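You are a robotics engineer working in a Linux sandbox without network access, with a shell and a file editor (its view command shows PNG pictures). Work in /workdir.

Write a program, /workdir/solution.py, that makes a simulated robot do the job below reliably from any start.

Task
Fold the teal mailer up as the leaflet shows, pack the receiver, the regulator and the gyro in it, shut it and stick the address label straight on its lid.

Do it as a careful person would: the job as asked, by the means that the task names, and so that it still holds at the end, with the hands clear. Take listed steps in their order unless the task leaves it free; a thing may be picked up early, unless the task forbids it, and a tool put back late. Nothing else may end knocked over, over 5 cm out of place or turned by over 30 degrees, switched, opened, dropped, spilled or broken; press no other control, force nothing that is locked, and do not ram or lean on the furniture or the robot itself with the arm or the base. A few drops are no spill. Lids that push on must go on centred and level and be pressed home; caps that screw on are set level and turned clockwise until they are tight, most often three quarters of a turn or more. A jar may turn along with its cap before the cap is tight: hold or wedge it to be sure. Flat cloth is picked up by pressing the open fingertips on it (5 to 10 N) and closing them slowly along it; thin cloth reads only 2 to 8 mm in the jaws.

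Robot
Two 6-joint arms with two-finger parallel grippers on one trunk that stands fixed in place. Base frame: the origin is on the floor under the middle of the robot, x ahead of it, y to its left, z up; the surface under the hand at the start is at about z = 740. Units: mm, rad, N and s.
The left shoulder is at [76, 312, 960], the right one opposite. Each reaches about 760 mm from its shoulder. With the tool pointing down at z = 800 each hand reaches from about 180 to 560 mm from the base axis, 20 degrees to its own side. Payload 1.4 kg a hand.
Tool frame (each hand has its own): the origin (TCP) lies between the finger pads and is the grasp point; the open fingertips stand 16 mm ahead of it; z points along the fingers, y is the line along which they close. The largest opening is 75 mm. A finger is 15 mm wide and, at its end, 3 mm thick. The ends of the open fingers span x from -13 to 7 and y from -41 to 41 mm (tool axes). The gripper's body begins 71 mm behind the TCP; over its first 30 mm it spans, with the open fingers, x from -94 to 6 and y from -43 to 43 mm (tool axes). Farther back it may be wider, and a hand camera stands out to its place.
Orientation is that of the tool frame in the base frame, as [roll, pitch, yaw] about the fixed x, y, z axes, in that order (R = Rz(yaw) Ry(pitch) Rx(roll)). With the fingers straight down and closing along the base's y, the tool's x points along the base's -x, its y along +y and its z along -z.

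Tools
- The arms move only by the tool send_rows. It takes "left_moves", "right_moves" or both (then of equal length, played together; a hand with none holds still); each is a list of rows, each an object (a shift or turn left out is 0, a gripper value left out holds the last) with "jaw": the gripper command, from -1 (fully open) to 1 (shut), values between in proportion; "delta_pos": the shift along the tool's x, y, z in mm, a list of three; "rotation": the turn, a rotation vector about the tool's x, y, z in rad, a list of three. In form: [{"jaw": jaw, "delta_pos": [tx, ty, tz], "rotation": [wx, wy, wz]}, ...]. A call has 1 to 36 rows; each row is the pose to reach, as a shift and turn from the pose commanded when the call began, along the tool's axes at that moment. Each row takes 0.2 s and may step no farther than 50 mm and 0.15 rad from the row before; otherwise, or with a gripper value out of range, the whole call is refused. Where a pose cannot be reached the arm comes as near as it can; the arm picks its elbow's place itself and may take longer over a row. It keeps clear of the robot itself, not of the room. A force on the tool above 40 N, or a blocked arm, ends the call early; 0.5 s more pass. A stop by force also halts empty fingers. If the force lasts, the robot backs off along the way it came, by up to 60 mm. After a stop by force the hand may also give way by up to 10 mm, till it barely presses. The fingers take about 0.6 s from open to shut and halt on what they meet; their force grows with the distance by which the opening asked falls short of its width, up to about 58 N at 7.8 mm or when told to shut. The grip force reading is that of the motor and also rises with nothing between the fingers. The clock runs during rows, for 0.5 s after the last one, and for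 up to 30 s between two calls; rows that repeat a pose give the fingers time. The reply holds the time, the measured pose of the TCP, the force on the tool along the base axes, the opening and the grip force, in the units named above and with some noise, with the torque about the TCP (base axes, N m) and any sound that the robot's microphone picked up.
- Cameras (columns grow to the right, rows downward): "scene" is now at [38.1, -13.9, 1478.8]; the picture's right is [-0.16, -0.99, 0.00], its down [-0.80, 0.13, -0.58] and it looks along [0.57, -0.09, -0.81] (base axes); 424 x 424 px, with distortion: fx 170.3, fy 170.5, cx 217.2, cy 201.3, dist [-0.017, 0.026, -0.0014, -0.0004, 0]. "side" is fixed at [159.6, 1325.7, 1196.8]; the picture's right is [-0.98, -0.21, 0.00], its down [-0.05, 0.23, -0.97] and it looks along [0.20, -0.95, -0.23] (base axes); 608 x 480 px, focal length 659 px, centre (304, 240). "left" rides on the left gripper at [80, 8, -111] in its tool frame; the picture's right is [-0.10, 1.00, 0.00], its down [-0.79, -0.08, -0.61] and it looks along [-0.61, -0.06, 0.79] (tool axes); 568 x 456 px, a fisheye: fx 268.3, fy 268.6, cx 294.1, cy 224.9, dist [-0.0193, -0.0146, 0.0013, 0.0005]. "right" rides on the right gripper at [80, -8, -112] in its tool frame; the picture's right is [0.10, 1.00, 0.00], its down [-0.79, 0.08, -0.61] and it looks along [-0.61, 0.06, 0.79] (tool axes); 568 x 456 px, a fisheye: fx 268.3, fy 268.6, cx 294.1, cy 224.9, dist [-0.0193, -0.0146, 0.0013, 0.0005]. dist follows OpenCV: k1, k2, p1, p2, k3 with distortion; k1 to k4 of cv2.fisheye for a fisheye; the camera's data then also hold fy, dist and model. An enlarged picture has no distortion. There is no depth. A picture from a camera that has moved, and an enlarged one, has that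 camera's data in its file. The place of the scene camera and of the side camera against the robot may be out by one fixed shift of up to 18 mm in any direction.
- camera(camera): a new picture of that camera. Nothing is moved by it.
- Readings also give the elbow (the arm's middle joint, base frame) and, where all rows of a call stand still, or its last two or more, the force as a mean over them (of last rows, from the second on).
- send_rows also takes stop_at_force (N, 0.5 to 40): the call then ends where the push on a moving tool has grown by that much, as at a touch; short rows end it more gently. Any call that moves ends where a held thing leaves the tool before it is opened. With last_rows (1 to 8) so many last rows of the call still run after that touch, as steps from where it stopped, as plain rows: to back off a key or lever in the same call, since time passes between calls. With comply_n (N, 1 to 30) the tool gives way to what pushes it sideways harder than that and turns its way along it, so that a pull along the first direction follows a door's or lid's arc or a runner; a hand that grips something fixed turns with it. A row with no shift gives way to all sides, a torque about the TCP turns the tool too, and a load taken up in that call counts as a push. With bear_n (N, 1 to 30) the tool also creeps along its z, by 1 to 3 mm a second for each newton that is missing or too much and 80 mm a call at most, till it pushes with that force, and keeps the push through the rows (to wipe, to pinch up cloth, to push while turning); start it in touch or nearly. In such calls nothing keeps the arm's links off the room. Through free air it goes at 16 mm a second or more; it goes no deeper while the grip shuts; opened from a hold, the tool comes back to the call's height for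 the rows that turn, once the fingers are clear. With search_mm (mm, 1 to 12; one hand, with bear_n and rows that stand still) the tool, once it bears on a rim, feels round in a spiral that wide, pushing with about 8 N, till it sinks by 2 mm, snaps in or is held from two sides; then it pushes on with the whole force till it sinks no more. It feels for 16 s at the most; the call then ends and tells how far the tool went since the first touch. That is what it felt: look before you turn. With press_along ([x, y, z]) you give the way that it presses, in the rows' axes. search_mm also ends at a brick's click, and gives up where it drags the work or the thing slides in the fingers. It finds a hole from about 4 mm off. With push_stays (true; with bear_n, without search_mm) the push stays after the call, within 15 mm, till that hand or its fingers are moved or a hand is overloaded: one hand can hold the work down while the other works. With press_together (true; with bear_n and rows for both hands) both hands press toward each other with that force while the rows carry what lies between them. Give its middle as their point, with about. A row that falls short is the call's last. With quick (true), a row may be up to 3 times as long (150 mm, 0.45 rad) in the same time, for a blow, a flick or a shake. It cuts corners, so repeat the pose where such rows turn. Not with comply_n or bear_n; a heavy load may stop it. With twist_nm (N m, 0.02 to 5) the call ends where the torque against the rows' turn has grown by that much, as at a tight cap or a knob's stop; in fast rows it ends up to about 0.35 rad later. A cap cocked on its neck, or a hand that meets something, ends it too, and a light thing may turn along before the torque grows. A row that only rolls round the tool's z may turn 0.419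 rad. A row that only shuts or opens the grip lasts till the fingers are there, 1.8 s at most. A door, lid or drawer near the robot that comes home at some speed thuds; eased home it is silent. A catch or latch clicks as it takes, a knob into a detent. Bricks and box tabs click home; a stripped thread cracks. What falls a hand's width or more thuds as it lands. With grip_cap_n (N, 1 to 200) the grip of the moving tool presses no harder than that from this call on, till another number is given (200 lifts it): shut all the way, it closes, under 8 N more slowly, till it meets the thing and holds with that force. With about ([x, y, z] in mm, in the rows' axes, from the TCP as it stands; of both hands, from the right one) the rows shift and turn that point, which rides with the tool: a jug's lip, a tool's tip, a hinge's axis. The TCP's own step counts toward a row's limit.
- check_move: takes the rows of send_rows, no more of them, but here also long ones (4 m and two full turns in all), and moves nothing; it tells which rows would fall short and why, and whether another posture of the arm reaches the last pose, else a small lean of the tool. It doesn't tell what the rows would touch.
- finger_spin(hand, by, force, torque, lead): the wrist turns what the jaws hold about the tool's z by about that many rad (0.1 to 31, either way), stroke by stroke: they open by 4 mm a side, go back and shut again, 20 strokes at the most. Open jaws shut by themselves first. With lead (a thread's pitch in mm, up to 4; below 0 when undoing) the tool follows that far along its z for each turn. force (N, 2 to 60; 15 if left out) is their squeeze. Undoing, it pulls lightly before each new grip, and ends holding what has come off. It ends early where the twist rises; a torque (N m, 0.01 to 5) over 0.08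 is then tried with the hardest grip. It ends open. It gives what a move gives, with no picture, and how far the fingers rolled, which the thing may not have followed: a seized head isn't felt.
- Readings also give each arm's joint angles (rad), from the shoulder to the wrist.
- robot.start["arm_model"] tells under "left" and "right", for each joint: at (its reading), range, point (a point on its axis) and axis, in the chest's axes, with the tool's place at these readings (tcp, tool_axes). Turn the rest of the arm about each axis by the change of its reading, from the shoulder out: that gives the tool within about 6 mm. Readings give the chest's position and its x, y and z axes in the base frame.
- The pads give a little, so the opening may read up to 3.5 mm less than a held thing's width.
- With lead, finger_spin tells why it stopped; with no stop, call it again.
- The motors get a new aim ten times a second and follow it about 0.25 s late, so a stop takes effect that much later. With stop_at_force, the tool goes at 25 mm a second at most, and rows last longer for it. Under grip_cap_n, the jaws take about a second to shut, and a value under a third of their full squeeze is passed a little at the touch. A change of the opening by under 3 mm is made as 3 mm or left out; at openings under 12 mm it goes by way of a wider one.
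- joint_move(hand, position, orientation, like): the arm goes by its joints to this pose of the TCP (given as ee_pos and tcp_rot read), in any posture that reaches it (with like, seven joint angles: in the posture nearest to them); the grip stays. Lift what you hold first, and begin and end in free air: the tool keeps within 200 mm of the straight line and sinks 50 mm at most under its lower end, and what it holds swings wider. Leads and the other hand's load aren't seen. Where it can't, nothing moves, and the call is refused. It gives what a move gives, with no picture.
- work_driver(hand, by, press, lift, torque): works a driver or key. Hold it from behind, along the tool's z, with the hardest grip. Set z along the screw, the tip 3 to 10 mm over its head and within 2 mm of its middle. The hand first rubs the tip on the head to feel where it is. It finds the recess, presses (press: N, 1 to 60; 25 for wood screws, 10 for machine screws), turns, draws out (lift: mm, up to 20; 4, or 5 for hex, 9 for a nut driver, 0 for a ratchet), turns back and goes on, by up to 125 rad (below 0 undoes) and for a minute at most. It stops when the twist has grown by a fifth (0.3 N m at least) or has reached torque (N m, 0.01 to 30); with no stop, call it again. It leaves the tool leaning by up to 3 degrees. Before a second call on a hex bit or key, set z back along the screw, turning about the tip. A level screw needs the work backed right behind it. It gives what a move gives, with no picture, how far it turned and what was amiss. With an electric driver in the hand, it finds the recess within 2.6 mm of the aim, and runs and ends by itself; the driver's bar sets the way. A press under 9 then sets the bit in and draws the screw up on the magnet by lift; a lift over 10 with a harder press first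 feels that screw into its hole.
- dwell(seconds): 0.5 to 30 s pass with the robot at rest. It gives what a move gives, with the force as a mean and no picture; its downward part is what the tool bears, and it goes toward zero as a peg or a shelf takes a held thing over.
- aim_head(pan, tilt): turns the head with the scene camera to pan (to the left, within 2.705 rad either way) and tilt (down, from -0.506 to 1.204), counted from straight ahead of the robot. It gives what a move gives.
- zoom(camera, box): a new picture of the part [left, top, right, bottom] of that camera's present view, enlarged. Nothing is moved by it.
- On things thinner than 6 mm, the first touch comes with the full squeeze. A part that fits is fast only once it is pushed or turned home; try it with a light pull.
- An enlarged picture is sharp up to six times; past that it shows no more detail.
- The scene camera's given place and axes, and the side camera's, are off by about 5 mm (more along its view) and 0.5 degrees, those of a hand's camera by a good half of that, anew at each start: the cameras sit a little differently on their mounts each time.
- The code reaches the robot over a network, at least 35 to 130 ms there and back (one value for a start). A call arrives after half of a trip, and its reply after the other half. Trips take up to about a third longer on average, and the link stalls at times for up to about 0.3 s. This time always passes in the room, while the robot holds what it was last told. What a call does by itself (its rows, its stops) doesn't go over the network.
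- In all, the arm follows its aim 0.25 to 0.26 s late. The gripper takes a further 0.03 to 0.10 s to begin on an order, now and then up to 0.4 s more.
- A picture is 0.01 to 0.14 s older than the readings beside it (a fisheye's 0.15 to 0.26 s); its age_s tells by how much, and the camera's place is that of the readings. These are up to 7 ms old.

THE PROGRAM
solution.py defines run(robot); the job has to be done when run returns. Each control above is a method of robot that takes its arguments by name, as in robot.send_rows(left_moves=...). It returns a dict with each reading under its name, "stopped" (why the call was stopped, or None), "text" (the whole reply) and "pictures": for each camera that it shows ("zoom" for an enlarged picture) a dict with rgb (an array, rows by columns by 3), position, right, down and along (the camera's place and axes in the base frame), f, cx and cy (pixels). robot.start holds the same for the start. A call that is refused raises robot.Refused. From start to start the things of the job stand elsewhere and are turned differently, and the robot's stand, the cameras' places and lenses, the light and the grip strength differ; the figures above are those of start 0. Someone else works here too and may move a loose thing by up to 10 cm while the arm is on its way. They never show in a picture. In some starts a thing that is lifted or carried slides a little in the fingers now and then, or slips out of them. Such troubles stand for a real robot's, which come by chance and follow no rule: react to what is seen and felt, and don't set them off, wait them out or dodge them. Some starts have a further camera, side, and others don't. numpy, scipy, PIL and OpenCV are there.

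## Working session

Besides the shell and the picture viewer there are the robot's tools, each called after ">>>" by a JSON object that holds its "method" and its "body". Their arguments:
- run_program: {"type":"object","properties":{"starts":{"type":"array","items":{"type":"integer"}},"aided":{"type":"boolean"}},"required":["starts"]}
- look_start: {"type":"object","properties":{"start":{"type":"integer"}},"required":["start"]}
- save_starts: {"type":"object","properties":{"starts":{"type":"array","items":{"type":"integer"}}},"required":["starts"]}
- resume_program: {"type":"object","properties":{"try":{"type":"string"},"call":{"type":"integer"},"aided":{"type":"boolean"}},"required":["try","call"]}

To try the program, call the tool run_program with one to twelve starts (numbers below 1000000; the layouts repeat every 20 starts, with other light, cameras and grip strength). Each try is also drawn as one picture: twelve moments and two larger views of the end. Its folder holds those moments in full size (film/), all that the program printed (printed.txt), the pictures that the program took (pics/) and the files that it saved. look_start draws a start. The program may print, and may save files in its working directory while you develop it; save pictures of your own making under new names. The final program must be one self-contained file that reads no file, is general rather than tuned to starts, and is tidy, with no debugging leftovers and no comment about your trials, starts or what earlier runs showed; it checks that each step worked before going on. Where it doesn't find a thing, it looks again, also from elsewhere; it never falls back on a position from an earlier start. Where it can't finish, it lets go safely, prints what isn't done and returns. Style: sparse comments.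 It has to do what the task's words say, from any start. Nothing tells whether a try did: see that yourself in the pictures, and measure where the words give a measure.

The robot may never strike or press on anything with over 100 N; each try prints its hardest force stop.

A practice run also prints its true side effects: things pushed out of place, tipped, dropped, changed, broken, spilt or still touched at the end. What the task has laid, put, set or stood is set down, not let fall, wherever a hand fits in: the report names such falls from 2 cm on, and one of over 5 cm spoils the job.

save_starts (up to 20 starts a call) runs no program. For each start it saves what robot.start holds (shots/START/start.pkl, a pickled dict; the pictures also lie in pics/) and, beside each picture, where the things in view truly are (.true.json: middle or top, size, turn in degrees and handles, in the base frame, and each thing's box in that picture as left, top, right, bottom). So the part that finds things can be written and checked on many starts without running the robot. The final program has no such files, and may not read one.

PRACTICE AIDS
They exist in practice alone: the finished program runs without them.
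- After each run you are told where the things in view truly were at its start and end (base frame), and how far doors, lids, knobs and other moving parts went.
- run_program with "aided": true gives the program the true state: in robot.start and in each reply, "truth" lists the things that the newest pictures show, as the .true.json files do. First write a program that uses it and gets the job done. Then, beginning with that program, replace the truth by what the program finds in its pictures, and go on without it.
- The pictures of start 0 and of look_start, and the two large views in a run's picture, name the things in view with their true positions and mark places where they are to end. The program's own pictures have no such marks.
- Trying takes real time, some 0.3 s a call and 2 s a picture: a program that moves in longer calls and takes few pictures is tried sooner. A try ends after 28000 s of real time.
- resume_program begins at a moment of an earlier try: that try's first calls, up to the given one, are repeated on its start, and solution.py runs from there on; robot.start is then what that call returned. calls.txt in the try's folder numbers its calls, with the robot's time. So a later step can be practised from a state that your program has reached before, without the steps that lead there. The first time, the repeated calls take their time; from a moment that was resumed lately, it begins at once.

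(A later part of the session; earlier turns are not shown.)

```bash
cd /workdir && cat dev/core.py
```

```text
from itertools import product

import numpy as np
import cv2
from scipy.ndimage import map_coordinates
from scipy.optimize import least_squares
from scipy.spatial import cKDTree
from scipy.spatial.transform import Rotation

HANDS = ('right', 'left')
SIGN = {'right': 1, 'left': -1}
TABLE = 740.0
TIP = np.array([0.0, 0.0, 16.0])


def V(*v):
    return np.array(v, float)


def unit(v):
    v = np.asarray(v, float)
    return v / np.linalg.norm(v, axis=-1, keepdims=True)


def rx(a):
    c, s = np.cos(a), np.sin(a)
    return np.array([[1, 0, 0], [0, c, -s], [0, s, c]])


def ry(a):
    c, s = np.cos(a), np.sin(a)
    return np.array([[c, 0, s], [0, 1, 0], [-s, 0, c]])


def rz(a):
    c, s = np.cos(a), np.sin(a)
    return np.array([[c, -s, 0], [s, c, 0], [0, 0, 1]])


def turn(w):
    return cv2.Rodrigues(np.array(w, float))[0]


def turn_of(R):
    return Rotation.from_matrix(R).as_rotvec()


def ori(z, x):
    """The tool's axes, from where its fingers point and the side its camera is on."""
    z = unit(z)
    x = unit(np.asarray(x, float) - z * np.dot(x, z))
    return np.stack([x, np.cross(z, x), z], 1)


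def cosd(a):
    return np.cos(np.radians(a))


def sind(a):
    return np.sin(np.radians(a))


# ---------------------------------------------------------------- arms

class Arm:
    """Kinematics of one arm, and the map between its readings and its true pose."""
    UPPER, FORE, BEND, WRIST, FLANGE = 264.0, 252.4, 0.24, 74.0, V(44, 0, 166.3)
    LOW = V(-2.583, -1.535, 0.30, -1.535, 0.035, -2.059)
    HIGH = V(3.019, 2.059, 3.054, 1.535, 3.106, 2.059)
    FRICTION = np.radians([0.2, 0.7, 0.42, 0.28, 0.42, 0.38])
    STIFF = V(80, 80, 80, 11, 11, 11) * 1000
    BODY = V((-84, -33, -73), (-84, 33, -73), (-4, -33, -73), (-4, 33, -73), (-44, 0, -125), (87, 0, -120))
    RADII = V(17, 17, 17, 17, 30, 22, 45, 40, 36)
    # joint offsets, base shift, base tilt, camera shift, camera turn
    SPREAD = np.r_[[0.04] * 6, [4.0] * 3, [0.006] * 3, [3.0] * 3, [0.004] * 3]
    USUAL = np.zeros(18)

    def __init__(self, hand):
        self.hand, self.sign = hand, SIGN[hand]
        self.root = V(60, -300 * self.sign, 960)
        self.cal = self.USUAL
        self.slack = np.zeros(6)
        self.trim = np.zeros(6)
        self.push = np.zeros(3)
        self.sent = self.goal = self.drive = self.q = None

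    def fk(self, q, links=False):
        R = rz(self.sign * q[0])
        shoulder = self.root + R[:, 0] * 20
        elbow = shoulder + R @ V(np.sin(q[1]), 0, np.cos(q[1])) * self.UPPER
        a = q[1] + q[2] - self.BEND
        wrist = elbow + R @ V(np.sin(a), 0, np.cos(a)) * self.FORE
        R = R @ ry(q[1] + q[2] + q[3])
        hub, motor = wrist + R[:, 2] * self.WRIST, R[:, 0]
        R = R @ rx(self.sign * (q[4] - np.pi / 2)) @ rz(self.sign * q[5])
        p = hub + R @ self.FLANGE
        return (p, R, shoulder, elbow, wrist, hub, motor) if links else (p, R)

    def ik(self, p, R):
        """Joint angles for a pose, and how far they stay from their ends (rad)."""
        w = p - R @ self.FLANGE - self.root
        yaw = np.arctan2(w[1], w[0])
        Q = rz(-yaw) @ R
        pitch = np.arctan2(Q[0, 2], Q[2, 2]) % (2 * np.pi)
        Q = ry(-pitch) @ Q
        swing = np.arctan2(-Q[1, 2], Q[2, 2])
        Q = rx(-swing) @ Q
        u = np.hypot(w[0], w[1]) - 20 - self.WRIST * np.sin(pitch)
        v = w[2] - self.WRIST * np.cos(pitch)
        c = (u * u + v * v - self.UPPER ** 2 - self.FORE ** 2) / (2 * self.UPPER * self.FORE)
        e = np.arccos(np.clip(c, -1, 1))
        lift = np.arctan2(u, v) - np.arctan2(self.FORE * np.sin(e), self.UPPER + self.FORE * np.cos(e))
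        q = V(self.sign * yaw, lift, e + self.BEND, pitch - lift - e - self.BEND,
              np.pi / 2 + self.sign * swing, self.sign * np.arctan2(Q[1, 0], Q[0, 0]))
        return q, min((q - self.LOW).min(), (self.HIGH - q).min()) - max(c - 1, 0) * 2

    def give(self, q, force, moment=(0, 0, 0), at=TIP):
        """How far the joints yield to a load on the tool."""
        p, R, shoulder, elbow, wrist, hub, motor = self.fk(q, True)
        across = rz(self.sign * q[0])[:, 1]
        axes = np.array([V(0, 0, self.sign), across, across, across, motor * self.sign, R[:, 2] * self.sign])
        levers = np.cross(axes, p + R @ at - np.array([self.root, shoulder, elbow, wrist, hub, hub]))
        return (levers @ force + axes @ moment) / self.STIFF

    def ease(self, tip, R):
        """How comfortable a pose is: the least of the joints' margins (degrees), the spare reach and the room to the trunk (mm)."""
        q, margin = self.solve(tip - R @ TIP, R)
        p, R, shoulder, _, wrist, hub, motor = self.fk(q, True)
        balls = np.vstack([p + self.BODY @ R.T, wrist, hub, hub - 75 * motor])
        room = np.linalg.norm(np.maximum(np.abs(balls - (0, 0, 830)) - (160, 450, 30), 0), axis=1) - self.RADII
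        return min(room.min() + 8, np.degrees(margin), 0.7 * (self.UPPER + self.FORE - np.linalg.norm(wrist - shoulder)))

    def true(self, q, cal=None):
        cal = self.cal if cal is None else cal
        p, R = self.fk(q + cal[:6])
        B = turn(cal[9:12])
        return self.root + cal[6:9] + B @ (p - self.root), B @ R

    def eye(self, q, cal=None):
        """The pose that the tool seems to have, to go by its camera."""
        cal = self.cal if cal is None else cal
        p, R = self.true(q, cal)
        return p + R @ cal[12:15], R @ turn(cal[15:])

    def solve(self, p, R):
        """The readings at which the tool truly has this pose."""
        B = turn(self.cal[9:12])
        q, _ = self.ik(self.root + B.T @ (p - self.root - self.cal[6:9]), B.T @ R)
        q = q - self.cal[:6]
        return q, min((q - self.LOW).min(), (self.HIGH - q).min())


def project(cam, P):
    d = (np.asarray(P, float) - cam['p']) @ cam['R']
    x, y, z = d[..., 0], d[..., 1], d[..., 2]
    k = cam['dist']
    if cam['fisheye']:
        r = np.hypot(x, y) + 1e-9
        t = np.arctan2(r, z)
        s = np.minimum(t, 1.5) ** 2
        t = t * (1 + s * (k[0] + s * (k[1] + s * (k[2] + s * k[3]))))
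        x, y = x * t / r, y * t / r
    else:
        z = np.maximum(z, 1e-3)
        x, y = x / z, y / z
        if k is not None:
            s = np.minimum(x * x + y * y, 4)
            g = 1 + s * (k[0] + s * (k[1] + s * k[4]))
            x, y = (x * g + 2 * k[2] * x * y + k[3] * (s + 2 * x * x),
                    y * g + k[2] * (s + 2 * y * y) + 2 * k[3] * x * y)
    return np.stack([cam['cx'] + cam['f'] * x, cam['cy'] + cam['fy'] * y], -1)


def camera_of(pic):
    R = Rotation.from_matrix(np.stack([pic['right'], pic['down'], pic['along']], 1)).as_matrix()
    return dict(rgb=np.asarray(pic['rgb']), p=V(*pic['position']), R=R, f=pic['f'], fy=pic.get('fy', pic['f']),
                cx=pic['cx'], cy=pic['cy'], dist=pic.get('dist'), fisheye=pic.get('model') == 'fisheye')


class Motion:
    """Moves both hands along paths of true poses."""

    def __init__(self, robot):
        self.robot, self.clicks = robot, 0
        self.arm = {h: Arm(h) for h in HANDS}
        self.note(robot.start)
        for h in HANDS:
            self.resync(h)

    def note(self, reply):
        if 'left_ee_pos' in reply:
            self.reply = reply
            self.clicks += sum(line.count('click') for line in reply['text'].splitlines() if line.startswith('heard'))
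            for h, arm in self.arm.items():
                arm.read = (V(*reply[h + '_ee_pos']), Rotation.from_euler('xyz', reply[h + '_tcp_rot']).as_matrix())
                arm.q = arm.ik(*arm.read)[0]
        return reply

    def call(self, name, **args):
        return self.note(getattr(self.robot, name)(**args))

    def resync(self, h):
        arm = self.arm[h]
        arm.sent, arm.goal, arm.drive = arm.read, arm.q, arm.q
        arm.slack, arm.trim, arm.push = np.zeros(6), np.zeros(6), np.zeros(3)

    def recover(self, h):
        """After a row fell short, tells the commanded pose from the load on the motors."""
        arm = self.arm[h]
        arm.goal = arm.q
        arm.drive = arm.q - arm.give(arm.q, self.reply[h + '_force'], 1000 * V(*self.reply[h + '_moment']), 0 * TIP)
        arm.sent, arm.push = arm.fk(arm.drive), -V(*self.reply[h + '_force'])

    def pose(self, h):
        """True pose of the fingertips."""
        p, R = self.arm[h].true(self.arm[h].q)
        return p + R @ TIP, R

    def aim(self, h):
        p, R = self.arm[h].true(self.arm[h].goal)
        return p + R @ TIP, R

    def width(self, h):
        return self.reply[h + '_gripper_width']

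    def move(self, paths, speed=200.0, rate=0.6, **extra):
        """paths: for each hand a list of (fingertip place, axes, jaw, force); None keeps a value."""
        at = {h: (*self.aim(h), self.arm[h].push) for h in paths}
        steps = {h: [] for h in paths}
        for k in range(max(len(w) for w in paths.values())):
            legs, n = {}, 1
            for h, way in paths.items():
                p, R, jaw, F = (*way[min(k, len(way) - 1)], *[None] * 4)[:4]
                p, R, F = (old if new is None else np.asarray(new, float) for old, new in zip(at[h], (p, R, F)))
                spin = turn_of(at[h][1].T @ R)
                legs[h] = (p, R, F, spin, jaw)
                n = max(n, np.linalg.norm(p - at[h][0]) / (0.2 * speed), np.linalg.norm(spin) / (0.2 * rate),
                        np.linalg.norm(F - at[h][2]) / 2)
            n = int(np.ceil(n - 1e-6))
            for h, (p, R, F, spin, jaw) in legs.items():
                p0, R0, F0 = at[h]
                for t in np.arange(1, n + 1) / n:
                    Q = R0 @ turn(spin * t)
                    q, _ = self.arm[h].solve(p0 + (p - p0) * t - Q @ TIP, Q)
                    steps[h].append((q, jaw, F0 + (F - F0) * t))
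                at[h] = (p, R, F)
        return self.play(steps, **extra)

    def travel(self, goals, speed=250.0):
        """Goes by the joints, through free air, to these poses (fingertip place, axes, jaw)."""
        ends = {h: self.arm[h].solve(p - R @ TIP, R)[0] for h, (p, R, _) in goals.items()}
        n = 1
        for h, q in ends.items():
            way = [self.arm[h].fk(u) for u in np.linspace(self.arm[h].goal, q, 21)]
            for (p0, R0), (p1, R1) in zip(way, way[1:]):
                n = max(n, 20 * np.linalg.norm(p1 - p0) / (0.2 * min(speed, 200)), 20 * np.linalg.norm(turn_of(R0.T @ R1)) / 0.11)
        n = int(np.ceil(n)) + 1
        return self.play({h: [(u, goals[h][2], np.zeros(3)) for u in np.linspace(self.arm[h].goal, q, n + 1)[1:]]
                          for h, q in ends.items()})

    def settle(self, *hands):
        """Takes up the sag of arms that stand in free air."""
        for h in hands:
            arm = self.arm[h]
            arm.trim = np.clip(arm.trim + 0.7 * (arm.goal - arm.q), -0.02, 0.02)

    def drives(self, h, seq):
        """Joint commands that make up for friction and give the force asked at the fingertips."""
        arm = self.arm[h]
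        out = [(arm.ik(*arm.sent)[0], None)]
        for q, jaw, force in seq:
            drive = q + arm.give(q, force)
            arm.slack = np.clip(arm.slack + (drive - arm.drive) / 0.004, -1, 1)
            arm.goal, arm.drive, arm.push = q, drive, force
            out.append((np.clip(drive + arm.slack * arm.FRICTION + arm.trim, arm.LOW + 0.003, arm.HIGH - 0.003), jaw))
        return out

    def play(self, steps, **extra):
        drives = {h: self.drives(h, seq) for h, seq in steps.items()}
        poses = {h: [] for h in steps}
        for k in range(1, len(next(iter(drives.values())))):
            ends = [(self.arm[h].fk(d[k - 1][0]), self.arm[h].fk(d[k][0])) for h, d in drives.items()]
            n = 1 + int(max(max(np.linalg.norm(b[0] - a[0]) / 46, np.linalg.norm(turn_of(a[1].T @ b[1])) / 0.14) for a, b in ends))
            for h, d in drives.items():
                poses[h] += [(*self.arm[h].fk(q), d[k][1]) for q in np.linspace(d[k - 1][0], d[k][0], n + 1)[1:]]
        for first in range(0, len(next(iter(poses.values()))), 36):
            args = {}
            for h, seq in poses.items():
                p0, R0 = self.arm[h].sent
                args[h + '_moves'] = [{'delta_pos': (R0.T @ (p - p0)).tolist(), 'rotation': turn_of(R0.T @ R).tolist(),
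                                       **({} if jaw is None else {'jaw': float(jaw)})} for p, R, jaw in seq[first:first + 36]]
                self.arm[h].sent = seq[first:first + 36][-1][:2]
            reply = self.call('send_rows', **args, **extra)
            if reply['stopped']:
                for h in HANDS:
                    self.resync(h)
                return False
            if 'hand out of reach' in reply['text']:
                for h in steps:
                    self.recover(h)
                return False
        return True
```

```bash
cd /workdir && cat dev/steps.py
```

```text
class Job(Base):
    def press(self, s, p, R, jaw, force, via=(), work=None):
        """Brings the holding hand down on a point and has it press there."""
        p = V(*p) - corner(R, -UP)
        self.go(s, work, [at(F=FREE), *via, at(p + UP * 28, R, jaw), at(p + UP * 11)])
        self.go(s, hold=[at(p - UP), at(F=-force * UP)], speed=16)

    def off(self, s, height):
        """The holding hand's place, lifted to this height."""
        return at(self.tip(s, 1) * V(1, 1, 0) + UP * height)

    def pry(self, s, panel, edge, R, width, push, lift, top):
        """Stands one finger pad against a flap's edge, pushes toward its crease and rises till it stays up."""
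        out = V(*PANELS[panel][2], 0)
        lead = -width / 2 * R[:, 1] * np.sign(R[:, 1] @ out) + UP * 5 * abs(R[2, 0])
        start = V(*edge) + lead + 9 * out
        self.go(s, [at(start + UP * 36, R, jaw_for(width)), at(start + UP * 11)])
        self.settle(self.hands(s)[0])
        self.go(s, [at(start - UP), at(F=-2 * UP), at(V(*edge) + lead - UP, F=-1.5 * out - 2 * UP)], speed=13)
        brace = lambda f: at(F=0.5 * f * out - 18 * UP)
        ramp = np.linspace(2, push[0], 5)
        way = [at(F=-f * out - 3 * UP) for f in ramp]
        for a, f in np.linspace((0, push[0]), (top, push[1]), 8)[1:]:
            along, across = out * cosd(a) + UP * sind(a), UP * cosd(a) - out * sind(a)
            way.append(at(folded(panel, edge, {panel: a}) + lead, F=lift * min(a / 14, 1) * across - f * along))
        self.go(s, way, [brace(f) for f in ramp], speed=30)
        self.st(s, 'pried')  #D
        back = folded(panel, edge, {panel: top / 2}) + lead
        self.go(s, [at(back, F=FREE), at(back + 10 * out + 25 * UP)], brace(0), speed=80)
        self.st(s, 'free')  #D

    def choose_start(self):
        """The side to begin on, and the place nearest to the blank's own where both hands work on it with ease."""
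        O, M, taken, best = self.O, self.M, cKDTree(np.vstack([self.taken, UP])), (np.inf,)
        outline = np.vstack([P[0, ::5] for P in CARDS.values()])
        work, hold = [at((110, 183, 48), PRY), self.grip(70)], [at((-68, 165, 30), PIN), at((-70, 0, 0), HOLD)]
        moves = product(range(-120, 31, 30), range(-90, 91, 30), range(-36, 37, 12), (1, -1))
        for toll, dx, dy, spin, s in sorted((np.hypot(x, y) / 20 + abs(a) / 6 + 4 * any((x, y, a)), x, y, a, s) for x, y, a, s in moves):
            if toll > best[0]:
                break
            self.O, self.M = O + V(dx, dy, 0), rz(np.radians(spin)) @ M
            room = taken.query(self.O + outline @ self.M.T)[0].min() if toll else 99
            beside = taken.query(self.O + self.M @ V(175 * s, 183, 0))[0]
            lack = V(12 - room, 40 - beside, self.edge + 60 - self.O[0], *(25 - V(*self.ease(s, work, hold))))
            best = min(best, (toll + (np.maximum(lack, 0) ** 2).sum() / 15, s, self.O.tolist(), spin))
        self.O, self.M = O, M
        print('start', best)  #D
        return best[1], V(*best[2]), rz(np.radians(best[3])) @ M

    def glide(self, s, O, M, work, hold, **extra):
        """Takes the mailer's frame to a new place, with both hands riding along."""
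        O0, M0, spin, ways = self.O, self.M, turn_of(self.M.T @ M), {h: [] for h in self.hands(s)}
        for t in np.linspace(0, 1, 5)[1:]:
            self.O, self.M = O0 + (O - O0) * t, M0 @ turn(spin * t)
            for way, pose in zip(ways.values(), (work, hold)):
                way.append(self.world(s, pose))
        self.move(ways, **extra)

    def drag(self, O, M, spot):
        """Both hands press on the mailer and slide it."""
        def both(*way, **extra):
            self.go(1, list(way), [mirrored(w) for w in way], **extra)
        p = V(*spot) - corner(DRAG, -UP)
        hover = at(p + UP * 60, DRAG, SHUT)
        self.fly(1, hover, mirrored(hover))
        both(at(p + UP * 11))
        both(at(p - UP), at(F=-4 * UP), speed=16)
        pulls = [at(p - UP, DRAG, F=1.8 * self.M.T @ unit(O + M @ (p * V(s, 1, 0)) - self.O - self.M @ (p * V(s, 1, 0))) - 4 * UP) for s in (1, -1)]
        self.glide(1, O, M, pulls[0], at(*mirrored(pulls[0])[:3], pulls[1][3]), speed=50)
        self.st(1, 'dragged', True)  #D
        both(at(F=-2 * UP), at(F=FREE), hover, speed=100)

    def pinch_wing(self, s):
        self.fly(s, at((115, 140, 70), PRY, jaw_for(60)), at((-80, 125, 70), PIN, OPEN))
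        self.press(s, (-68, 165, CARD), PIN, OPEN, 18)
        self.pry(s, 'wing+', (135.4, 183, 0), PRY, 60, (12, 12), 4, 52)
        L = self.grip(0)[1]
        low = V(124, 184, 3) + 30 * L[:, 1] * np.sign(L[2, 1])
        self.go(s, [at(low + V(30, 0, 35), L), at(low + V(30, 0, 0))], speed=100)
        self.go(s, [at(low), self.grip(0), at(jaw=SHUT)], speed=50, grip_cap_n=20)
        self.st(s, 'pinch')  #D
        need(self.pinches(s), 'pinch missed')

    def grip(self, back, front=0, across=0, along=0, wing=None):
        """The pose of the hand that pinches the wing, with the base tipped up about the front crease."""
        B, c, a = rx(np.radians(front)), V(0, -FRONT, 0), back + front
        Q, t = fold({'back': back, 'wing+': np.interp(a, (80, 110), (55, 30)) if wing is None else wing})['wing+']
        R = B @ Q @ rz(np.radians(min(a * 0.75 - 15, 54))) @ ori((-1, 0, 0), (0, -1, 0))
        return at(c + B @ (Q @ V(121, 184, CARD / 2) + t - c) + 10 * R[:, 2], R, F=rx(np.radians(a)) @ V(0, along, across))

    def lift_lid(self, s):
        self.press(s, (-70, 0, CARD), HOLD, SHUT, 16, [self.off(s, 28)])
        self.go(s, [self.grip(a, 0, 3) for a in np.linspace(0, 70, 7)[1:]], speed=80)
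        self.wait(2)
        self.st(s, 'top')  #D
        self.go(s, [self.grip(a) for a in (60, 50, 40)], speed=90)
        self.go(s, hold=[at(F=FREE), self.off(s, 30)])
        self.st(s, 'rest')  #D

    def first_folds(self, s, O):
        """Breaks the long creases, and on the way carries the blank by its wing to where it is folded."""
        self.pinch_wing(s)
        self.lift_lid(s)
        self.glide(s, O, SQUARE, self.grip(40), at((-130, -40, 70), HOLD), speed=70)
        self.st(s, 'carried')  #D
        self.angles = {'back': 40, 'wing' + TAG[s]: 55}
        self.locate('back')
        self.st(s, 'located')  #D
        self.break_front(s)

    def break_front(self, s):
        self.press(s, (40, -76, CARD), lean(0.45, 0.46, 180), SHUT, 17, work=self.grip(40))
        self.go(s, [self.grip(a, 0, 3, -np.interp(a, (40, 70), (1, 4))) for a in np.linspace(40, 98, 7)[1:]], speed=80)
        self.wait(3)
        self.st(s, 'upright')  #D
        self.go(s, [self.grip(a) for a in (84, 70, 56)] + [self.grip(54, f, 0.5, 2.5) for f in range(10, 61, 10)], speed=80)
        self.st(s, 'top')  #D
        self.go(s, [self.grip(54, 60, 0.5, 2.5, wing) for wing in (10, -10, -28)], speed=80)
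        self.wait(2)
        self.st(s, 'untwisted')  #D
        self.go(s, [self.grip(55, 56, 0.5, 1.5, -12), self.grip(58, 46, 0.7, wing=0), self.grip(56, 35, wing=0), at(jaw=OPEN), at()], speed=80)
        self.go(s, [at(self.tip(s) - 55 * self.grip(56, 35, wing=0)[1][:, 2]), at(jaw=SHUT)], grip_cap_n=200)
        self.go(s, hold=[at(F=FREE), at((40, -74, 20))], speed=15)
        self.go(s, hold=[at((30, -75, 60)), at((-170, -40, 150))])
        self.fly(s, at((170, -40, 150), ori((-1, 0.35, -1), (1, -1, 0))))
        self.st(s, 'free')  #D

    def crease_front(self, rest):
        R = lean(-0.9, 0.08, -4)

        def push(a, force=0, gap=0):
            edge = folded('front', (34, -119.3, 0), {'front': a})
            face = folded('front', (34, -np.interp(a, (90, 135), (96, 104)), 0), {'front': a})
            tip = edge - UP * min(20, edge[2] - 8) if a < 85 else face
            way = V(-0.1, sind(max(a, 90)), min(cosd(a), 0.2 * cosd(a)))
            return at(tip + V(0, 37.5 - gap, 4), R, OPEN, force * way)
        start = push(rest, 0, 11)[0]
        self.press(1, (-55, 30, CARD), lean(0.55, 0, 180), jaw_for(30), 20, work=[at(start + UP * 60, R, OPEN), at(start + UP * 25)])
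        self.go(1, at(start), speed=40)
        angles = np.linspace(rest, 138, 11)
        force = np.interp(angles, (rest, 50, 80, 95, 120, 138), (1, 3, 4.2, 5.5, 6.5, 9))
        self.go(1, [push(*af) for af in zip(angles, force)], [at(F=(0, -0.3 * f, -20)) for f in force], speed=40)
        self.wait(3)
        self.st(1, 'over')  #D
        self.go(1, [push(120, 4), push(100, 1), push(84), push(68), at(push(68)[0] + V(30, 0, 60))], at(F=(0, 0, -20)), speed=90)
        self.st(1, 'free')  #D

    def on_lid(self, a, force=0, y=238, clear=0, drag=0):
        """The shut fingers behind the back wall or the lid, with the wall at this angle."""
        R = ori(blend(a, (40, 90, 122), [(-1, 0.65, -0.6), (-1, 0.25, -0.7), (-0.8, -0.1, -1)]), (0, -1, np.interp(a, (40, 75), (-0.9, 0))))
        panel = 'tuck' if y > TUCK else 'lid' if y > LID else 'back'
        p, R, jaw, F = behind(panel, (np.interp(y, (106, 238), (36, 58)), y), {'back': a}, R, force)
        return at(p + V(clear, 0, 0), R, jaw, F - drag * force * V(0, cosd(a), sind(a)))

    def crease_back(self, rest):
        push = self.on_lid
        self.press(1, (-203, 0, CARD), lean(0.55, 0, 180), OPEN, 18, [self.off(1, 28), at((-203, 0, 40))], work=[at((150, -20, 160)), push(75, clear=50)])
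        self.go(1, [push(rest + 10, clear=42), push(rest - 9, clear=42), push(rest - 9)], speed=120)
        self.go(1, [push(a, np.interp(a, (rest, rest * 1.8), (0, 2.6))) for a in np.linspace(rest, 134, 10)], speed=110)
        self.st(1, 'tuck')  #D
        self.go(1, [push(133, 170 / (y - FRONT), y, drag=0.5) for y in (215, 185, 160, 140)], speed=70)
        self.st(1, 'wall')  #D
        for force in (7, 9.5, 11.5, 13.5):
            self.go(1, push(147, force, 140, drag=0.15), speed=25)
            _, y, z = self.felt(1)
            self.st(1, (force, round(np.degrees(np.arctan2(z - CARD / 2, y - FRONT)))))  #D
            if np.degrees(np.arctan2(z - CARD / 2, y - FRONT)) > 146:
                break
        self.wait(3)
        self.st(1, 'over')  #D
        self.go(1, [push(138, 2, 140), push(122, 0, 175)] + [push(a) for a in (116, 104, 92, 79)] + [push(79, clear=90)], speed=140)
        self.st(1, 'free')  #D

    def hold_front(self, s, via=(), work=None):
        """The holding hand pinches the front wall, keeps it upright and bears on it."""
        p, R = PINCH
        self.go(s, work, [*via, at(p + V(0, -8, 55), R, OPEN)])
        self.go(s, hold=at(p + V(0, -8, 0)), speed=90)
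        self.go(s, hold=[at(p, jaw=jaw_for(20)), at(jaw=SHUT), at(), at(), at(F=-15 * UP)], speed=15)
        self.st(s, 'holds', True)  #D
        need(self.pinches(s, 1), 'front wall missed')

    def stand_back(self, s):
        push = self.on_lid
        self.go(s, [at((190, 40, 170)), push(60, clear=90), push(60)])
        self.go(s, [push(75, 0.5), push(92, 1.5)], speed=110)
        self.st(s, 'stood')  #D
        self.go(s, [push(78), push(78, clear=90), at((200, 0, 170))])
        self.st(s, 'free')  #D

    def fold_ear(self, s, wall):
        keys = {'back': [(-1.15, -0.17, -86), (-1.25, -0.2, -82), (-1.7, -0.2, -87), (-2, 0.4, -100), (-1.7, 1.1, -120), (-1.25, 1.35, -146)],
                'front': [(-0.6, 0.3, 16), (-0.65, 0.4, 16), (-0.9, 0.45, 11), (-1, 0.35, 9), (-1, 0.25, 9), (-1, 0.1, 10)]}[wall]

        def push(e, force=0):
            R = lean(*blend(e, range(0, 151, 30), keys))
            return behind(wall + ' ear+', blend(e, (30, 100), [(132, 80), (127, 85)]) * (1, 1 if wall == 'back' else -1), {wall: np.interp(e, (80, 150), (87, 77 if wall == 'back' else 87)), wall + ' ear+': e}, R, force)
        start = push(-42)
        self.go(s, [at(start[0] + (V(50, 0, 55) if wall == 'back' else V(10, 0, 70)), start[1], SHUT), start])
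        self.go(s, [push(e, np.interp(e, (0, 150), (1.5, 2.6))) for e in range(-26, 157, 13)], speed=70)
        self.wait(4)
        self.st(s, wall)  #D
        self.go(s, [push(e) for e in (130, 105, 80, 65)] + [at(push(65)[0] + V(45, -10, 55))], speed=100)
        self.st(s, 'free')  #D

    def raise_side(self, s):
        """Lifts the whole side flap, sparing its two outer creases, and pushes it upright."""
        R = lean(-0.45, 0.55, -90)
        edge = lambda x, z, F=FREE: at((x + 2, -4, z + 2), R, SHUT, F)
        self.pry(s, 'outer+', (222, 0, 0), lean(-0.14, 0.25, -90), 40, (6, 0.8), 1.5, 55)
        self.go(s, [edge(250, 85), edge(245, 14)])
        self.st(s, 'outside')  #D
        self.go(s, [edge(205, 14)] + [edge(SIDE + r * cosd(a), r * sind(a), 1.6 * V(-sind(a), 0, cosd(a)))
                                      for a, r in zip((15, 30, 45, 60, 74, 86, 97), (110, 108, 104, 100, 96, 92, 90))], speed=70)
        self.st(s, 'raised')  #D

    def roll_side(self, s):
        def bend(a, r, force, width=66):
            R = lean(np.interp(a, (45, 120), (-0.45, -0.05)), 0.58, -90)
            top = min(max(a - 13, 0.55 * a), 95)
            Q, t = fold({'outer+': 90, 'top+': top, 'inner+': a - top})['inner+']
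            tip = Q @ V(INNER + r, -12, 0) + t - corner(R, Q[:, 2]) * V(0, 1, 1) - 1.5 * Q[:, 2] * V(1, 0, 0)
            force = force * blend(a, (20, 45, 90, 135), [(-1, 0, -0.25), (-0.8, 0, -0.6), (-0.2, 0, -1), (0.2, 0, -1)])
            return at(tip + R[:, 1] * np.sign(R[0, 1]) * width / 2, R, jaw_for(width), force)
        self.go(s, bend(5, 22, 1.5), speed=80)
        self.st(s, 'open')  #D
        way = [bend(*w) for w in ((18, 22, 4.5), (32, 22, 7), (48, 22, 6), (66, 22, 5.5), (84, 23, 5.5), (102, 26, 6), (118, 29, 7), (135, 34, 5), (148, 40, 3.8))]
        for k in range(0, 9, 3):  #D
            self.go(s, way[k:k+3], [at(F=(-0.6 * w[3][0], 0, -15)) for w in way[k:k+3]], speed=26)
            self.st(s, 'rolling')  #D
        self.st(s, 'rolled')  #D
        need(self.felt(s)[2] < 35, 'not rolled')
        for attempt in range(2):
            if self.seat(s):
                return
            self.go(s, [at((90, -35, 90), lean(-0.05, 0.58, -90), jaw_for(50))])
        need(False, 'not seated')

    def seat(self, s):
        """Squeezes the rolled wall shut, drags its tabs into the slots and presses them home."""
        self.go(s, at((90, -10, 20), lean(-0.05, 0.58, -90), F=FREE), at(F=-15 * UP), speed=40)
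        self.go(s, at(jaw=jaw_for(35)))
        for squeeze in range(5):
            self.go(s, [at(jaw=jaw_for(24))] * 2 + [at(jaw=SHUT)] * 3)
            self.st(s, 'shut')  #D
            if self.width(self.hands(s)[0]) < 12.5:
                break
        if self.clicks < 2:
            self.go(s, at(jaw=SHUT), grip_cap_n=9)
            self.go(s, [at(F=-14 * UP), at((90, -10, 13))] + [at()] * 3, speed=12)
            self.st(s, 'slid')  #D
        self.go(s, [at(F=FREE), at(jaw=jaw_for(35)), at(), at(), at((90, -28, 90))], grip_cap_n=200)
        self.go(s, [at((86, -15, 90), lean(-0.1, 0.45, -60), SHUT), at((86, -8, 78))])
        self.st(s, 'let go')  #D
        self.go(s, [at((86, -6, 66)), at(F=-22 * UP), at()], speed=15)
        self.st(s, 'pressed')  #D
< truncated lines 257-334 >
...(t - 58)) / 35
            force = bend * Q[:, 2] + (l > 9) * (np.interp(l, (14, 30), (170, 290)) - bend * (35 + 109 * cosd(t))) / 90 * P[:, 2]
            return at(near + span * width / 2, R, jaw_for(width), load * force)
        stop = behind('back', (-30, 104), {'back': 90}, ori((0.78, -0.1, -0.6), (0, -1, 0)))
        start = straddle(-3, 57, 24, 0)
        self.go(s, [at(start[0] + V(90, 0, 40), *start[1:]), at(start[0] + V(8, 2, 14))],
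                [at(stop[0] + V(-100, 22, 50), stop[1], SHUT), at(stop[0] + V(0, 16, 0))])
        self.go(s, start, stop, speed=30)
        self.st(s, 'start', True)  #D
        for way in (((4, 66, 16), (7, 80, 12), (7, 95, 8), (7, 108, 3)), ((14, 108), (26, 108), (38, 108), (50, 108)), ((62, 108),), ((72, 107),)):
            self.settle(self.hands(s)[0])
            self.go(s, [straddle(*w) for w in way], [at(F=(0, min(-straddle(*w)[3][1], 0), 0)) for w in way], speed=35)
            self.st(s, (way[-1], straddle(*way[-1])[3].round(1)), True)  #D

        def press(l, tilt, width, force):
            R = rx(np.radians(tilt)) @ lean(-0.6, 0, 0)
            P, a = fold({'back': 90, 'lid': l})['lid']
            tip = P @ V(-10, TUCK - 16, 0) + a - corner(R, P[:, 2]) * V(0, 1, 1)
            return at(tip - width / 2 * R[:, 1] * np.sign(R[1, 1]), R, jaw_for(width), force * P[:, 2])
        self.go(s, press(75, 20, 36, 3.5), at(F=FREE), speed=30)
        self.st(s, 'rolled')  #D
        self.go(s, press(80, 5, 50, 3.5), speed=30)
        self.st(s, 'opened')  #D
        self.go(s, press(90, 5, 60, 4.5), speed=30)
        self.st(s, 'down')  #D
        for f in (8, 12):
            self.go(s, at(F=-f * UP))
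            self.st(s, f)  #D
        self.wait(3)
        self.go(s, [at(F=FREE), at((0, -60, 130))], [at(stop[0] + V(0, 16, 0)), at(stop[0] + V(-100, 22, 50))], speed=60)
        self.st(s, 'free')  #D

    def spot(self, cam, colour, shape, centre, reach, turns=range(0, 180, 10), rise=1):
        """Looks for a solid of one colour around a place. Gives where it stands and how it is turned, or None."""
        shift, spin, score = search(cam, colour, [shape + centre], centre, reach, turns, 2)
        place = lambda x: (centre + shift + x[:3], rz(spin + x[3]))
        x, _, agree, share = fit(cam, colour, lambda x: [place(x)[0] + shape @ place(x)[1].T], (4 + rise, 4 + rise, rise, 0.15), 6 + rise / 2)
        print('  spot', colour, place(x)[0], np.degrees(spin + x[3]).round(1), round(score, 2), agree, round(share, 2))  #D
        if score > 0.5 and agree > 15 and share > 0.6:
            return place(x)

    def seek(self, colour, shape, z, near, **extra):
        """Looks around a likely place first, then all over the table, then with the hands' cameras."""
        side = np.sign(near[1] - 1)
        for x, y, reach in ((*near[:2], 130), (450, 300 * side, 260), (450, 0, 260), (450, -300 * side, 260)):
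            found = self.spot(self.scene_view(V(x, y, z), reach + 50), colour, shape, V(x, y, z), reach, **extra)
            if found:
                return found
        for y in (330, 150):
            self.pair(V(400, 0, TABLE), (y, -20, 200), lean(-0.2, 0.4, -90))
            self.wait(0.5)
            for h, s in SIGN.items():
                found = self.spot(self.hand_view(h), colour, shape, V(420, -s * (y - 30), z), 220, **extra)
                if found:
                    return found

    def pick(self, name, p, P):
        """Takes a part across its width, the fingers leaning as they have to in the box. Gives the side and the lean."""
        colour, size, _ = PARTS[name]
        s = -1 if p[1] > self.O[1] - 60 else 1
        h = self.hands(s)[0]

        def toll(flip, pitch, roll):
            R = P @ rz(np.radians(flip)) @ rx(np.radians(roll)) @ ry(-np.radians(pitch)) @ ori(-UP, (-1, 0, 0))
            ease = min(self.arm[h].ease(p + UP * z, R) for z in (0, 60))
            return (abs(pitch - 31) / 7) ** 1.5 + (abs(roll) / 6) ** 1.5 + max(21 - ease, 0) ** 2 / 6, pitch, R.tolist()
        for _ in range(4):
            _, pitch, R = min(toll(*o) for o in product((0, 180), range(-11, 46, 7), range(-18, 19, 6)))
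            self.move({h: [(self.aim(h)[0] * V(1, 1, 0) + UP * (TABLE + 110),)]})
            self.travel({h: (p + UP * 70, V(*R), jaw_for(size[1] + 26))})
            self.move({h: [(p + UP * 36,)]})
            self.settle(h)
            self.wait(0.5)
            found = self.spot(self.hand_view(h), colour, block(*size), p, 120, rise=7)
            if not found:
                return None
            (p, P), before = found, (p, P)
            spin = (turn_of(P @ before[1].T)[2] + np.pi / 2) % np.pi - np.pi / 2
            if np.linalg.norm(p - before[0]) < 20 and abs(spin) < 0.2:
                break
        self.move({h: [(p + UP * 24, rz(spin) @ V(*R)), (p + UP * 4,)]}, speed=40)
        self.move({h: [at(jaw=SHUT)] + [at()] * 4}, grip_cap_n=15 if pitch > 15 else 8)
        self.st(s, ('grip', pitch))  #D
        if abs(self.width(h) - size[1]) < 5 and self.move({h: [(p + UP * 45,)]}, speed=100):
            return s, pitch
        self.move({h: [at(jaw=jaw_for(size[1] + 26)), at(), at(), (p + UP * 110,)]}, grip_cap_n=200)

    def put(self, name, s, pitch):
        _, size, x = PARTS[name]
        x, y = s * x, -1 if pitch > 15 else -6
        R, h = lean(x / 370, 0.6 if pitch > 15 else 0.5, -90), self.hands(s)[0]
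        holds = lambda: self.width(h) > size[1] - 6
        if self.fly(s, at((270, -15, 60), R)) and self.go(s, [at((165, -20, 60)), at((150, -15, 100))]) and holds():
            self.locate()
            self.settle(h)
            if self.go(s, [at((x, -12, 100)), at((x, y, 60)), at((x, y, 26))], speed=100) and holds():
                self.go(s, [at((x, y, 7)), at(F=-3 * UP)], speed=18)
        self.st(s, 'down')  #D
        self.go(s, [at(F=FREE), at(jaw=jaw_for(size[1] + 7)), at(), at()], grip_cap_n=200)
        tip = self.tip(s)
        self.go(s, [at(tip + UP * 23), at(V(tip[0], tip[1] - 11, max(tip[2] + 23, 100)))], speed=70)
        self.go(s, at(*ASIDE))

    def packed(self, p):
        return (np.abs(self.M.T @ (p - self.O)) < (72, 42, 20)).all()

    def pack(self, name, near):
        colour, size, x = PARTS[name]
        found = near
        for _ in range(5):
            held = found and self.pick(name, *found)
            if held:
                self.put(name, *held)
                place = self.O + self.M @ V(x, 0, CARD)
                found = self.spot(self.scene_view(place, 140), colour, block(*size), place, 60)
                if found and self.packed(found[0]):
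                    return
            self.park()
            found = self.seek(colour, block(*size), TABLE + 4, (found or near or [self.O])[0])
            need(found, f'the {name} is not in sight')
            if self.packed(found[0]):
                return
        raise Stuck(f'the {name} is not in the mailer')

    def find_label(self):
        found = self.seek('white', LABEL, LABEL_Z, V(350, -380, 0), turns=range(-140, -39, 5))
        if not found:
            raise Stuck('the label is not in sight')
        return found

    def label_grasp(self, p, L):
        """The side, heading and slope with which a hand best takes the label's free end, and the turn that the box then needs."""
        def toll(s, heading, slope):
            arm, ease = self.arm[self.hands(s)[0]], []
            for tip, R, _, _ in self.label_way(heading, slope)[1::2]:
                M = L * V(s, 1, 1)
                ease.append(arm.ease(p + M @ tip, M @ R * V(1, s, 1)))
            q, _ = arm.solve(p, M @ R * V(1, s, 1))
            beyond = p[1] - min(k[1] for k in arm.fk(q, True)[4:6])
            spin = s * (30 - heading) * (heading < 20)
            return ((slope - 35) / 4 + abs(heading - 30) / 30 + (spin != 0) + max(beyond - 140, 0) ** 2 / 300
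                    + (np.maximum(18 - V(*ease), 0) ** 2).sum() / 20, s, heading, slope, spin)
        best = min(toll(*o) for o in product((1, -1), range(-15, 66, 5), range(35, 56, 5)))
        print('label', best)  #D
        return best[1:]

    def label_way(self, heading, slope):
        R = rz(np.radians(heading)) @ rx(-np.radians(slope)) @ ori((0, 1, 0), (-1, 0, 0))
        tip, ahead = V(np.interp(heading, (-30, 30, 60), (-15, 15, 28)), -21, 0), V(-sind(heading), cosd(heading), 0)
        return [at(tip + d, R) for d in (70 * UP - 35 * ahead, -35 * ahead, 0, V(0, -8, 10), V(0, -20, 30), V(0, -35, 60))]

    def lay(self, heading):
        """The hand's poses from holding the label over the lid, far end down, to where most of it lies flat."""
        skew = max(heading - 30, 0)
        B, (tip, R, _, _) = rz(np.radians(skew)), self.label_way(heading, 0)[2]
        tip = tip + V(4, -3, 64)
        length = B[:, 1] @ (V(-42, 33, 0) - tip)

        def pose(slope, free, up=0):
            a = np.radians(slope)
            ahead, high = (np.sin(a) / a, (1 - np.cos(a)) / a) if free < length else (np.cos(a), np.sin(a))
            return at(tip + B @ V(0, free * (1 - ahead), free * high + up), B @ rx(-a) @ B.T @ R)
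        return [pose(44, length, 32), pose(35, length, 15), pose(35, length), pose(33, length - 8), pose(32, 37)]

    def take_label(self):
        p, L = self.find_label()
        s, heading, slope, spin = self.label_grasp(p, L)
        if spin:
            self.drag(self.O, rz(np.radians(spin)) @ SQUARE, (62, 0, 65))
            self.park()
            self.locate()
        box = self.O, self.M
        way, h = self.label_way(heading, slope), self.hands(s)[0]
        self.O, self.M = p, L
        self.fly(s, at(*way[0][:2], jaw_for(44)))
        self.go(s, way[1])
        self.settle(h)
        self.go(s, at())
        self.spot(self.hand_view(h), 'white', LABEL, p, 120, range(-140, -39, 5))  #D
        self.go(s, way[2], speed=40)
        self.go(s, [at(jaw=SHUT), at(), at()])
        self.st(s, 'label')  #D
        self.go(s, way[3:], speed=25)
        self.O, self.M = box
        return s, heading

    def stick_label(self, s, heading):
        way = self.lay(heading)
        self.go(s, way[0])
        self.fly(s, hold=at((-150, 30, 150), lean(0.6, -0.1, 180), SHUT))
        self.settle(self.hands(s)[0])
        self.go(s, way[1], speed=60)
        self.lab(s, 'over')  #D
        self.go(s, way[2:], speed=15)
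        self.lab(s, 'laid')  #D
        self.go(s, hold=[at((-18, 22, 100)), at((-18, 22, 76))])
        self.go(s, hold=[at((-18, 22, 65)), at(F=-8 * UP)], speed=15)
        self.go(s, [at(self.tip(s) + 3 * UP, jaw=jaw_for(12)), at(), at()])
        back = V(sind(heading), -cosd(heading), 0)
        self.go(s, [at(self.tip(s) + back * d + UP * z) for d, z in ((14, 0), (28, 3), (50, 23))], speed=20)
        self.go(s, at(self.tip(s) + V(40, 0, 25)), [at(F=FREE), self.off(s, 85)])
        self.fly(s, at(*ASIDE, SHUT))
        self.lab(s, 'stuck')  #D
        dabs = [at(F=FREE)]
        for x, y in ((-28, 22), (28, 22), (28, -22), (0, -22), (-28, -22), (0, 0)):
            dabs += [at((x, y, 76)), at((x, y, 65)), at(F=-7 * UP), at(F=FREE), at((x, y, 76))]
        self.go(s, hold=dabs + [at((-150, 0, 150))], speed=40)
        self.lab(s, 'dabbed')  #D

    def stage(self, k):
        right, left = self.bounds if k else (0, 0)
        if k == 0:
            self.call('aim_head', pan=0, tilt=1.08)
            need(self.calibrate(), 'no calibration')
            self.park()
            self.locate()
            self.survey()
            self.bounds = right, left = self.corridor()
            ahead = self.taken[(np.abs(self.taken[:, 1] - self.O[1]) < 90) & (self.taken[:, 0] > self.O[0]), 0].min(initial=800)
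            self.depth = np.clip(ahead - 215, 370, 400)
            print('corridor', right, left, ahead, self.depth)
        if k == 1:
            goal = V(380, np.clip(0, right + 240, left - 255), TABLE)
            s, O, M = self.choose_start()
            if not np.allclose(O + M[0], self.O + self.M[0]):
                self.drag(O, M, (85, 10, CARD))
                self.locate()
                self.st(1, 'located')
            self.first_folds(s, goal)
            self.angles = {'front': 26, 'back': 45}
            self.locate('front', 'back')
            self.st(1, 'located')
            need(self.angles['front'] > 12 and self.angles['back'] > 25, 'creases')
        if k == 2:
            self.crease_front(self.angles['front'])
            self.angles['front'] = 78
            self.locate('front', 'back')
            self.st(1, 'located')
            self.crease_back(self.angles['back'])
            self.go(1, at((190, -40, 150)), [at(F=FREE), self.off(1, 40), at((-170, -40, 170))])
            self.angles['back'] = 86
            self.locate('front', 'back')
            self.st(1, 'located')
        if k == 3:
            self.hold_front(-1)
            self.shift(-1, np.clip(0, right + 232, left - 270))
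            self.angles['front'] = 87
            self.locate('back')
            self.st(-1, 'located')
            self.close_side(-1)
            self.go(-1, at(*ASIDE))
            self.let_go(-1)
            self.angles.update(WALLS[-1], front=88, back=88)
            self.locate()
            self.st(1, 'located')
        if k == 4:
            self.hold_front(1)
            self.shift(1, max(0, right + 340))
            self.locate()
            self.st(1, 'located')
            self.close_side(1)
            self.go(1, at(*ASIDE))
            self.shift(1, max(min(0, left - 290), right + 300))
            self.let_go(1)
            self.angles = {**WALLS[1], **WALLS[-1], 'front': 89, 'back': 89}
            self.pair(self.O, *ASIDE)
            self.locate()
            self.st(1, 'located')
        if k == 5:
            self.park()
            places = {name: self.seek(colour, block(*size), TABLE + 4, V(450, 300, 0)) for name, (colour, size, _) in PARTS.items()}
            for name, place in places.items():
                self.pack(name, place)
            self.locate()
        if k == 6:
            for s in (1, -1):
                self.hold_front(s)
                if s > 0 and self.O[1] < -15:
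                    self.shift(s, max(0, right + 300))
                    self.locate()
                self.twist_wing(s)
                self.squeeze_wing(s)
                self.angles['wing' + TAG[s]] = 98
                self.see(s, 'wing')
                if s > 0:
                    self.let_go(s)
                    self.locate()
            self.fold_tuck(-1)
            self.angles['tuck'] = 57
            self.fly(-1, at(*ASIDE, SHUT))
            self.let_go(-1)
            self.locate('tuck')
            self.st(1, 'located')
        if k == 7:
            self.shut_lid(1)
            self.angles.update(lid=91, tuck=88, back=90)
            self.pair(self.O, *ASIDE)
            self.locate('lid')
            self.st(1, 'located')
        if k == 8:
            self.park()
            self.stick_label(*self.take_label())
            self.park()
```

```bash
cd /workdir && sed -n 250,340p dev/steps.py
```

```text
            self.go(s, [at(F=-14 * UP), at((90, -10, 13))] + [at()] * 3, speed=12)
            self.st(s, 'slid')  #D
        self.go(s, [at(F=FREE), at(jaw=jaw_for(35)), at(), at(), at((90, -28, 90))], grip_cap_n=200)
        self.go(s, [at((86, -15, 90), lean(-0.1, 0.45, -60), SHUT), at((86, -8, 78))])
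        self.st(s, 'let go')  #D
        self.go(s, [at((86, -6, 66)), at(F=-22 * UP), at()], speed=15)
        self.st(s, 'pressed')  #D
        self.go(s, [at(F=FREE), at((92, -20, 95))])
        return self.clicks >= 2

    def shift(self, s, y):
        """The holding hand slides the mailer along the table and sets it square."""
        self.go(s, hold=at(F=FREE))
        self.O, self.M = V(self.depth, y, TABLE), SQUARE
        self.go(s, hold=[at(*PINCH), at(), at(F=-15 * UP)], speed=70)
        self.st(s, 'shifted', True)  #D

    def let_go(self, s):
        self.go(s, hold=[at(F=FREE), at(jaw=jaw_for(30)), at(), at(self.tip(s, 1) + V(-20, 0, 60))], speed=100)
        self.go(s, hold=mirrored(at(*ASIDE, SHUT)))

    def close_side(self, s):
        self.fold_ear(s, 'back')
        if s < 0:
            self.stand_back(s)
        self.fold_ear(s, 'front')
        self.see(s, 'ears'); self.mark()  #D
        self.clicks = 0
        self.raise_side(s)
        self.roll_side(s)

    def fold_tuck(self, s):
        """Pinches the tuck flap from the side and rolls it forward."""
        def grip(t, out=0, pull=0):
            Q, c = fold({'back': BACK, 'lid': -t / 4.2 if pull else -3, 'tuck': t})['tuck']
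            R = Q @ rz(np.radians(26)) @ ori((-1, 0, 0), (0, -1, 0))
            return at(Q @ V(58, TUCK + 33, CARD / 2) + c - out * R[:, 2], R, F=(0, pull, 0))
        self.go(s, [at((180, 30, 200), lean(-1.15, 0.1, -10), OPEN), grip(0, 60)])
        self.go(s, [grip(0), at(jaw=SHUT), at(), at()], speed=90, grip_cap_n=20)
        self.st(s, 'pinch')  #D
        need(self.pinches(s), 'pinch missed')
        self.go(s, [grip(t, pull=0.4 + t / 90) for t in np.linspace(0, 108, 9)[1:]])
        self.wait(3)
        self.st(s, 'over')  #D
        self.go(s, [grip(88, pull=0.7), grip(60), at(jaw=jaw_for(24)), at(), grip(60, 70)], grip_cap_n=200)
        self.st(s, 'free')  #D

    def twist_wing(self, s):
        """Pinches a wing and twists it forward."""
        def grip(w, out=0, jaw=None):
            Q, c = fold({'back': BACK, 'wing+': w})['wing+']
            R = Q @ rz(np.radians(38)) @ ori((-1, 0, 0), (0, -1, 0))
            return at(Q @ V(114, 178, CARD / 2) + c - out * R[:, 2], R, jaw)
        self.go(s, [at((200, 20, 170), lean(-1.2, 0.2, -15)), grip(0, 60, OPEN)])
        self.go(s, [grip(0), at(jaw=SHUT), at(), at()], speed=90, grip_cap_n=20)
        self.st(s, 'pinch')  #D
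        need(self.pinches(s), 'pinch missed')
        self.go(s, [grip(w) for w in np.linspace(0, 113, 8)[1:]])
        self.wait(2)
        self.st(s, 'over')  #D
        self.go(s, [grip(w) for w in (95, 78, 60)] + [at(jaw=jaw_for(30)), at(), grip(60, 60)], grip_cap_n=200)
        self.st(s, 'free')  #D

    def squeeze_wing(self, s):
        """Folds a wing flat against the lid, so that it stays square to it."""
        R = lean(-2.25, 0, 0)
        fork = lambda x, near, far, F=FREE: at((x, (near + far) / 2, 126), R, jaw_for(far - near), F)
        self.go(s, [at((140, 40, 160), R, jaw_for(56)), fork(114, 24, 80)])
        self.go(s, [fork(100, 24, 80), fork(85, 24, 78, (-2.5, 0, 0)), fork(72, 25, 68, (-3, 0, 0)), fork(56, 30, 64, (-1.5, 0, 0))], speed=35)
        self.st(s, 'swept')  #D
        self.go(s, [fork(50, 38, 61), at((48, 57, 126), jaw=SHUT), at(), at()], speed=35, grip_cap_n=8)
        self.wait(3)
        self.st(s, 'over')  #D
        self.go(s, [fork(50, 30, 66), fork(70, 15, 72), fork(100, 15, 75), at((160, 30, 150), lean(-1.5, 0.1, -10))], speed=80, grip_cap_n=200)
        self.st(s, 'free')  #D

    def shut_lid(self, s):
        """One hand backs the box; the other straddles lid and tuck flap and steers them in."""
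        def straddle(l, t, gap=0, load=1.0):
            (P, a), (Q, b) = (fold({'back': 90, 'lid': l, 'tuck': t})[n] for n in ('lid', 'tuck'))
            R = rx(np.radians(0.6 * l - 4)) @ lean(np.interp(l, (10, 65), (-1.1, -0.6)), 0, 0)
            span = R[:, 1] * np.sign(R[1, 1])
            near = Q @ V(-10, TUCK + np.interp(l, (15, 60), (35, 31)), 0) + b - corner(R, Q[:, 2]) * V(0, 1, 1) + 3 * span * (span @ Q[:, 2] > 0)
            width = gap + (P @ V(0, TUCK, 0) + a - near) @ P[:, 2] / (span @ P[:, 2])
            bend = (36 + 1.9 * (t - 58)) / 35
            force = bend * Q[:, 2] + (l > 9) * (np.interp(l, (14, 30), (170, 290)) - bend * (35 + 109 * cosd(t))) / 90 * P[:, 2]
            return at(near + span * width / 2, R, jaw_for(width), load * force)
        stop = behind('back', (-30, 104), {'back': 90}, ori((0.78, -0.1, -0.6), (0, -1, 0)))
        start = straddle(-3, 57, 24, 0)
        self.go(s, [at(start[0] + V(90, 0, 40), *start[1:]), at(start[0] + V(8, 2, 14))],
                [at(stop[0] + V(-100, 22, 50), stop[1], SHUT), at(stop[0] + V(0, 16, 0))])
```

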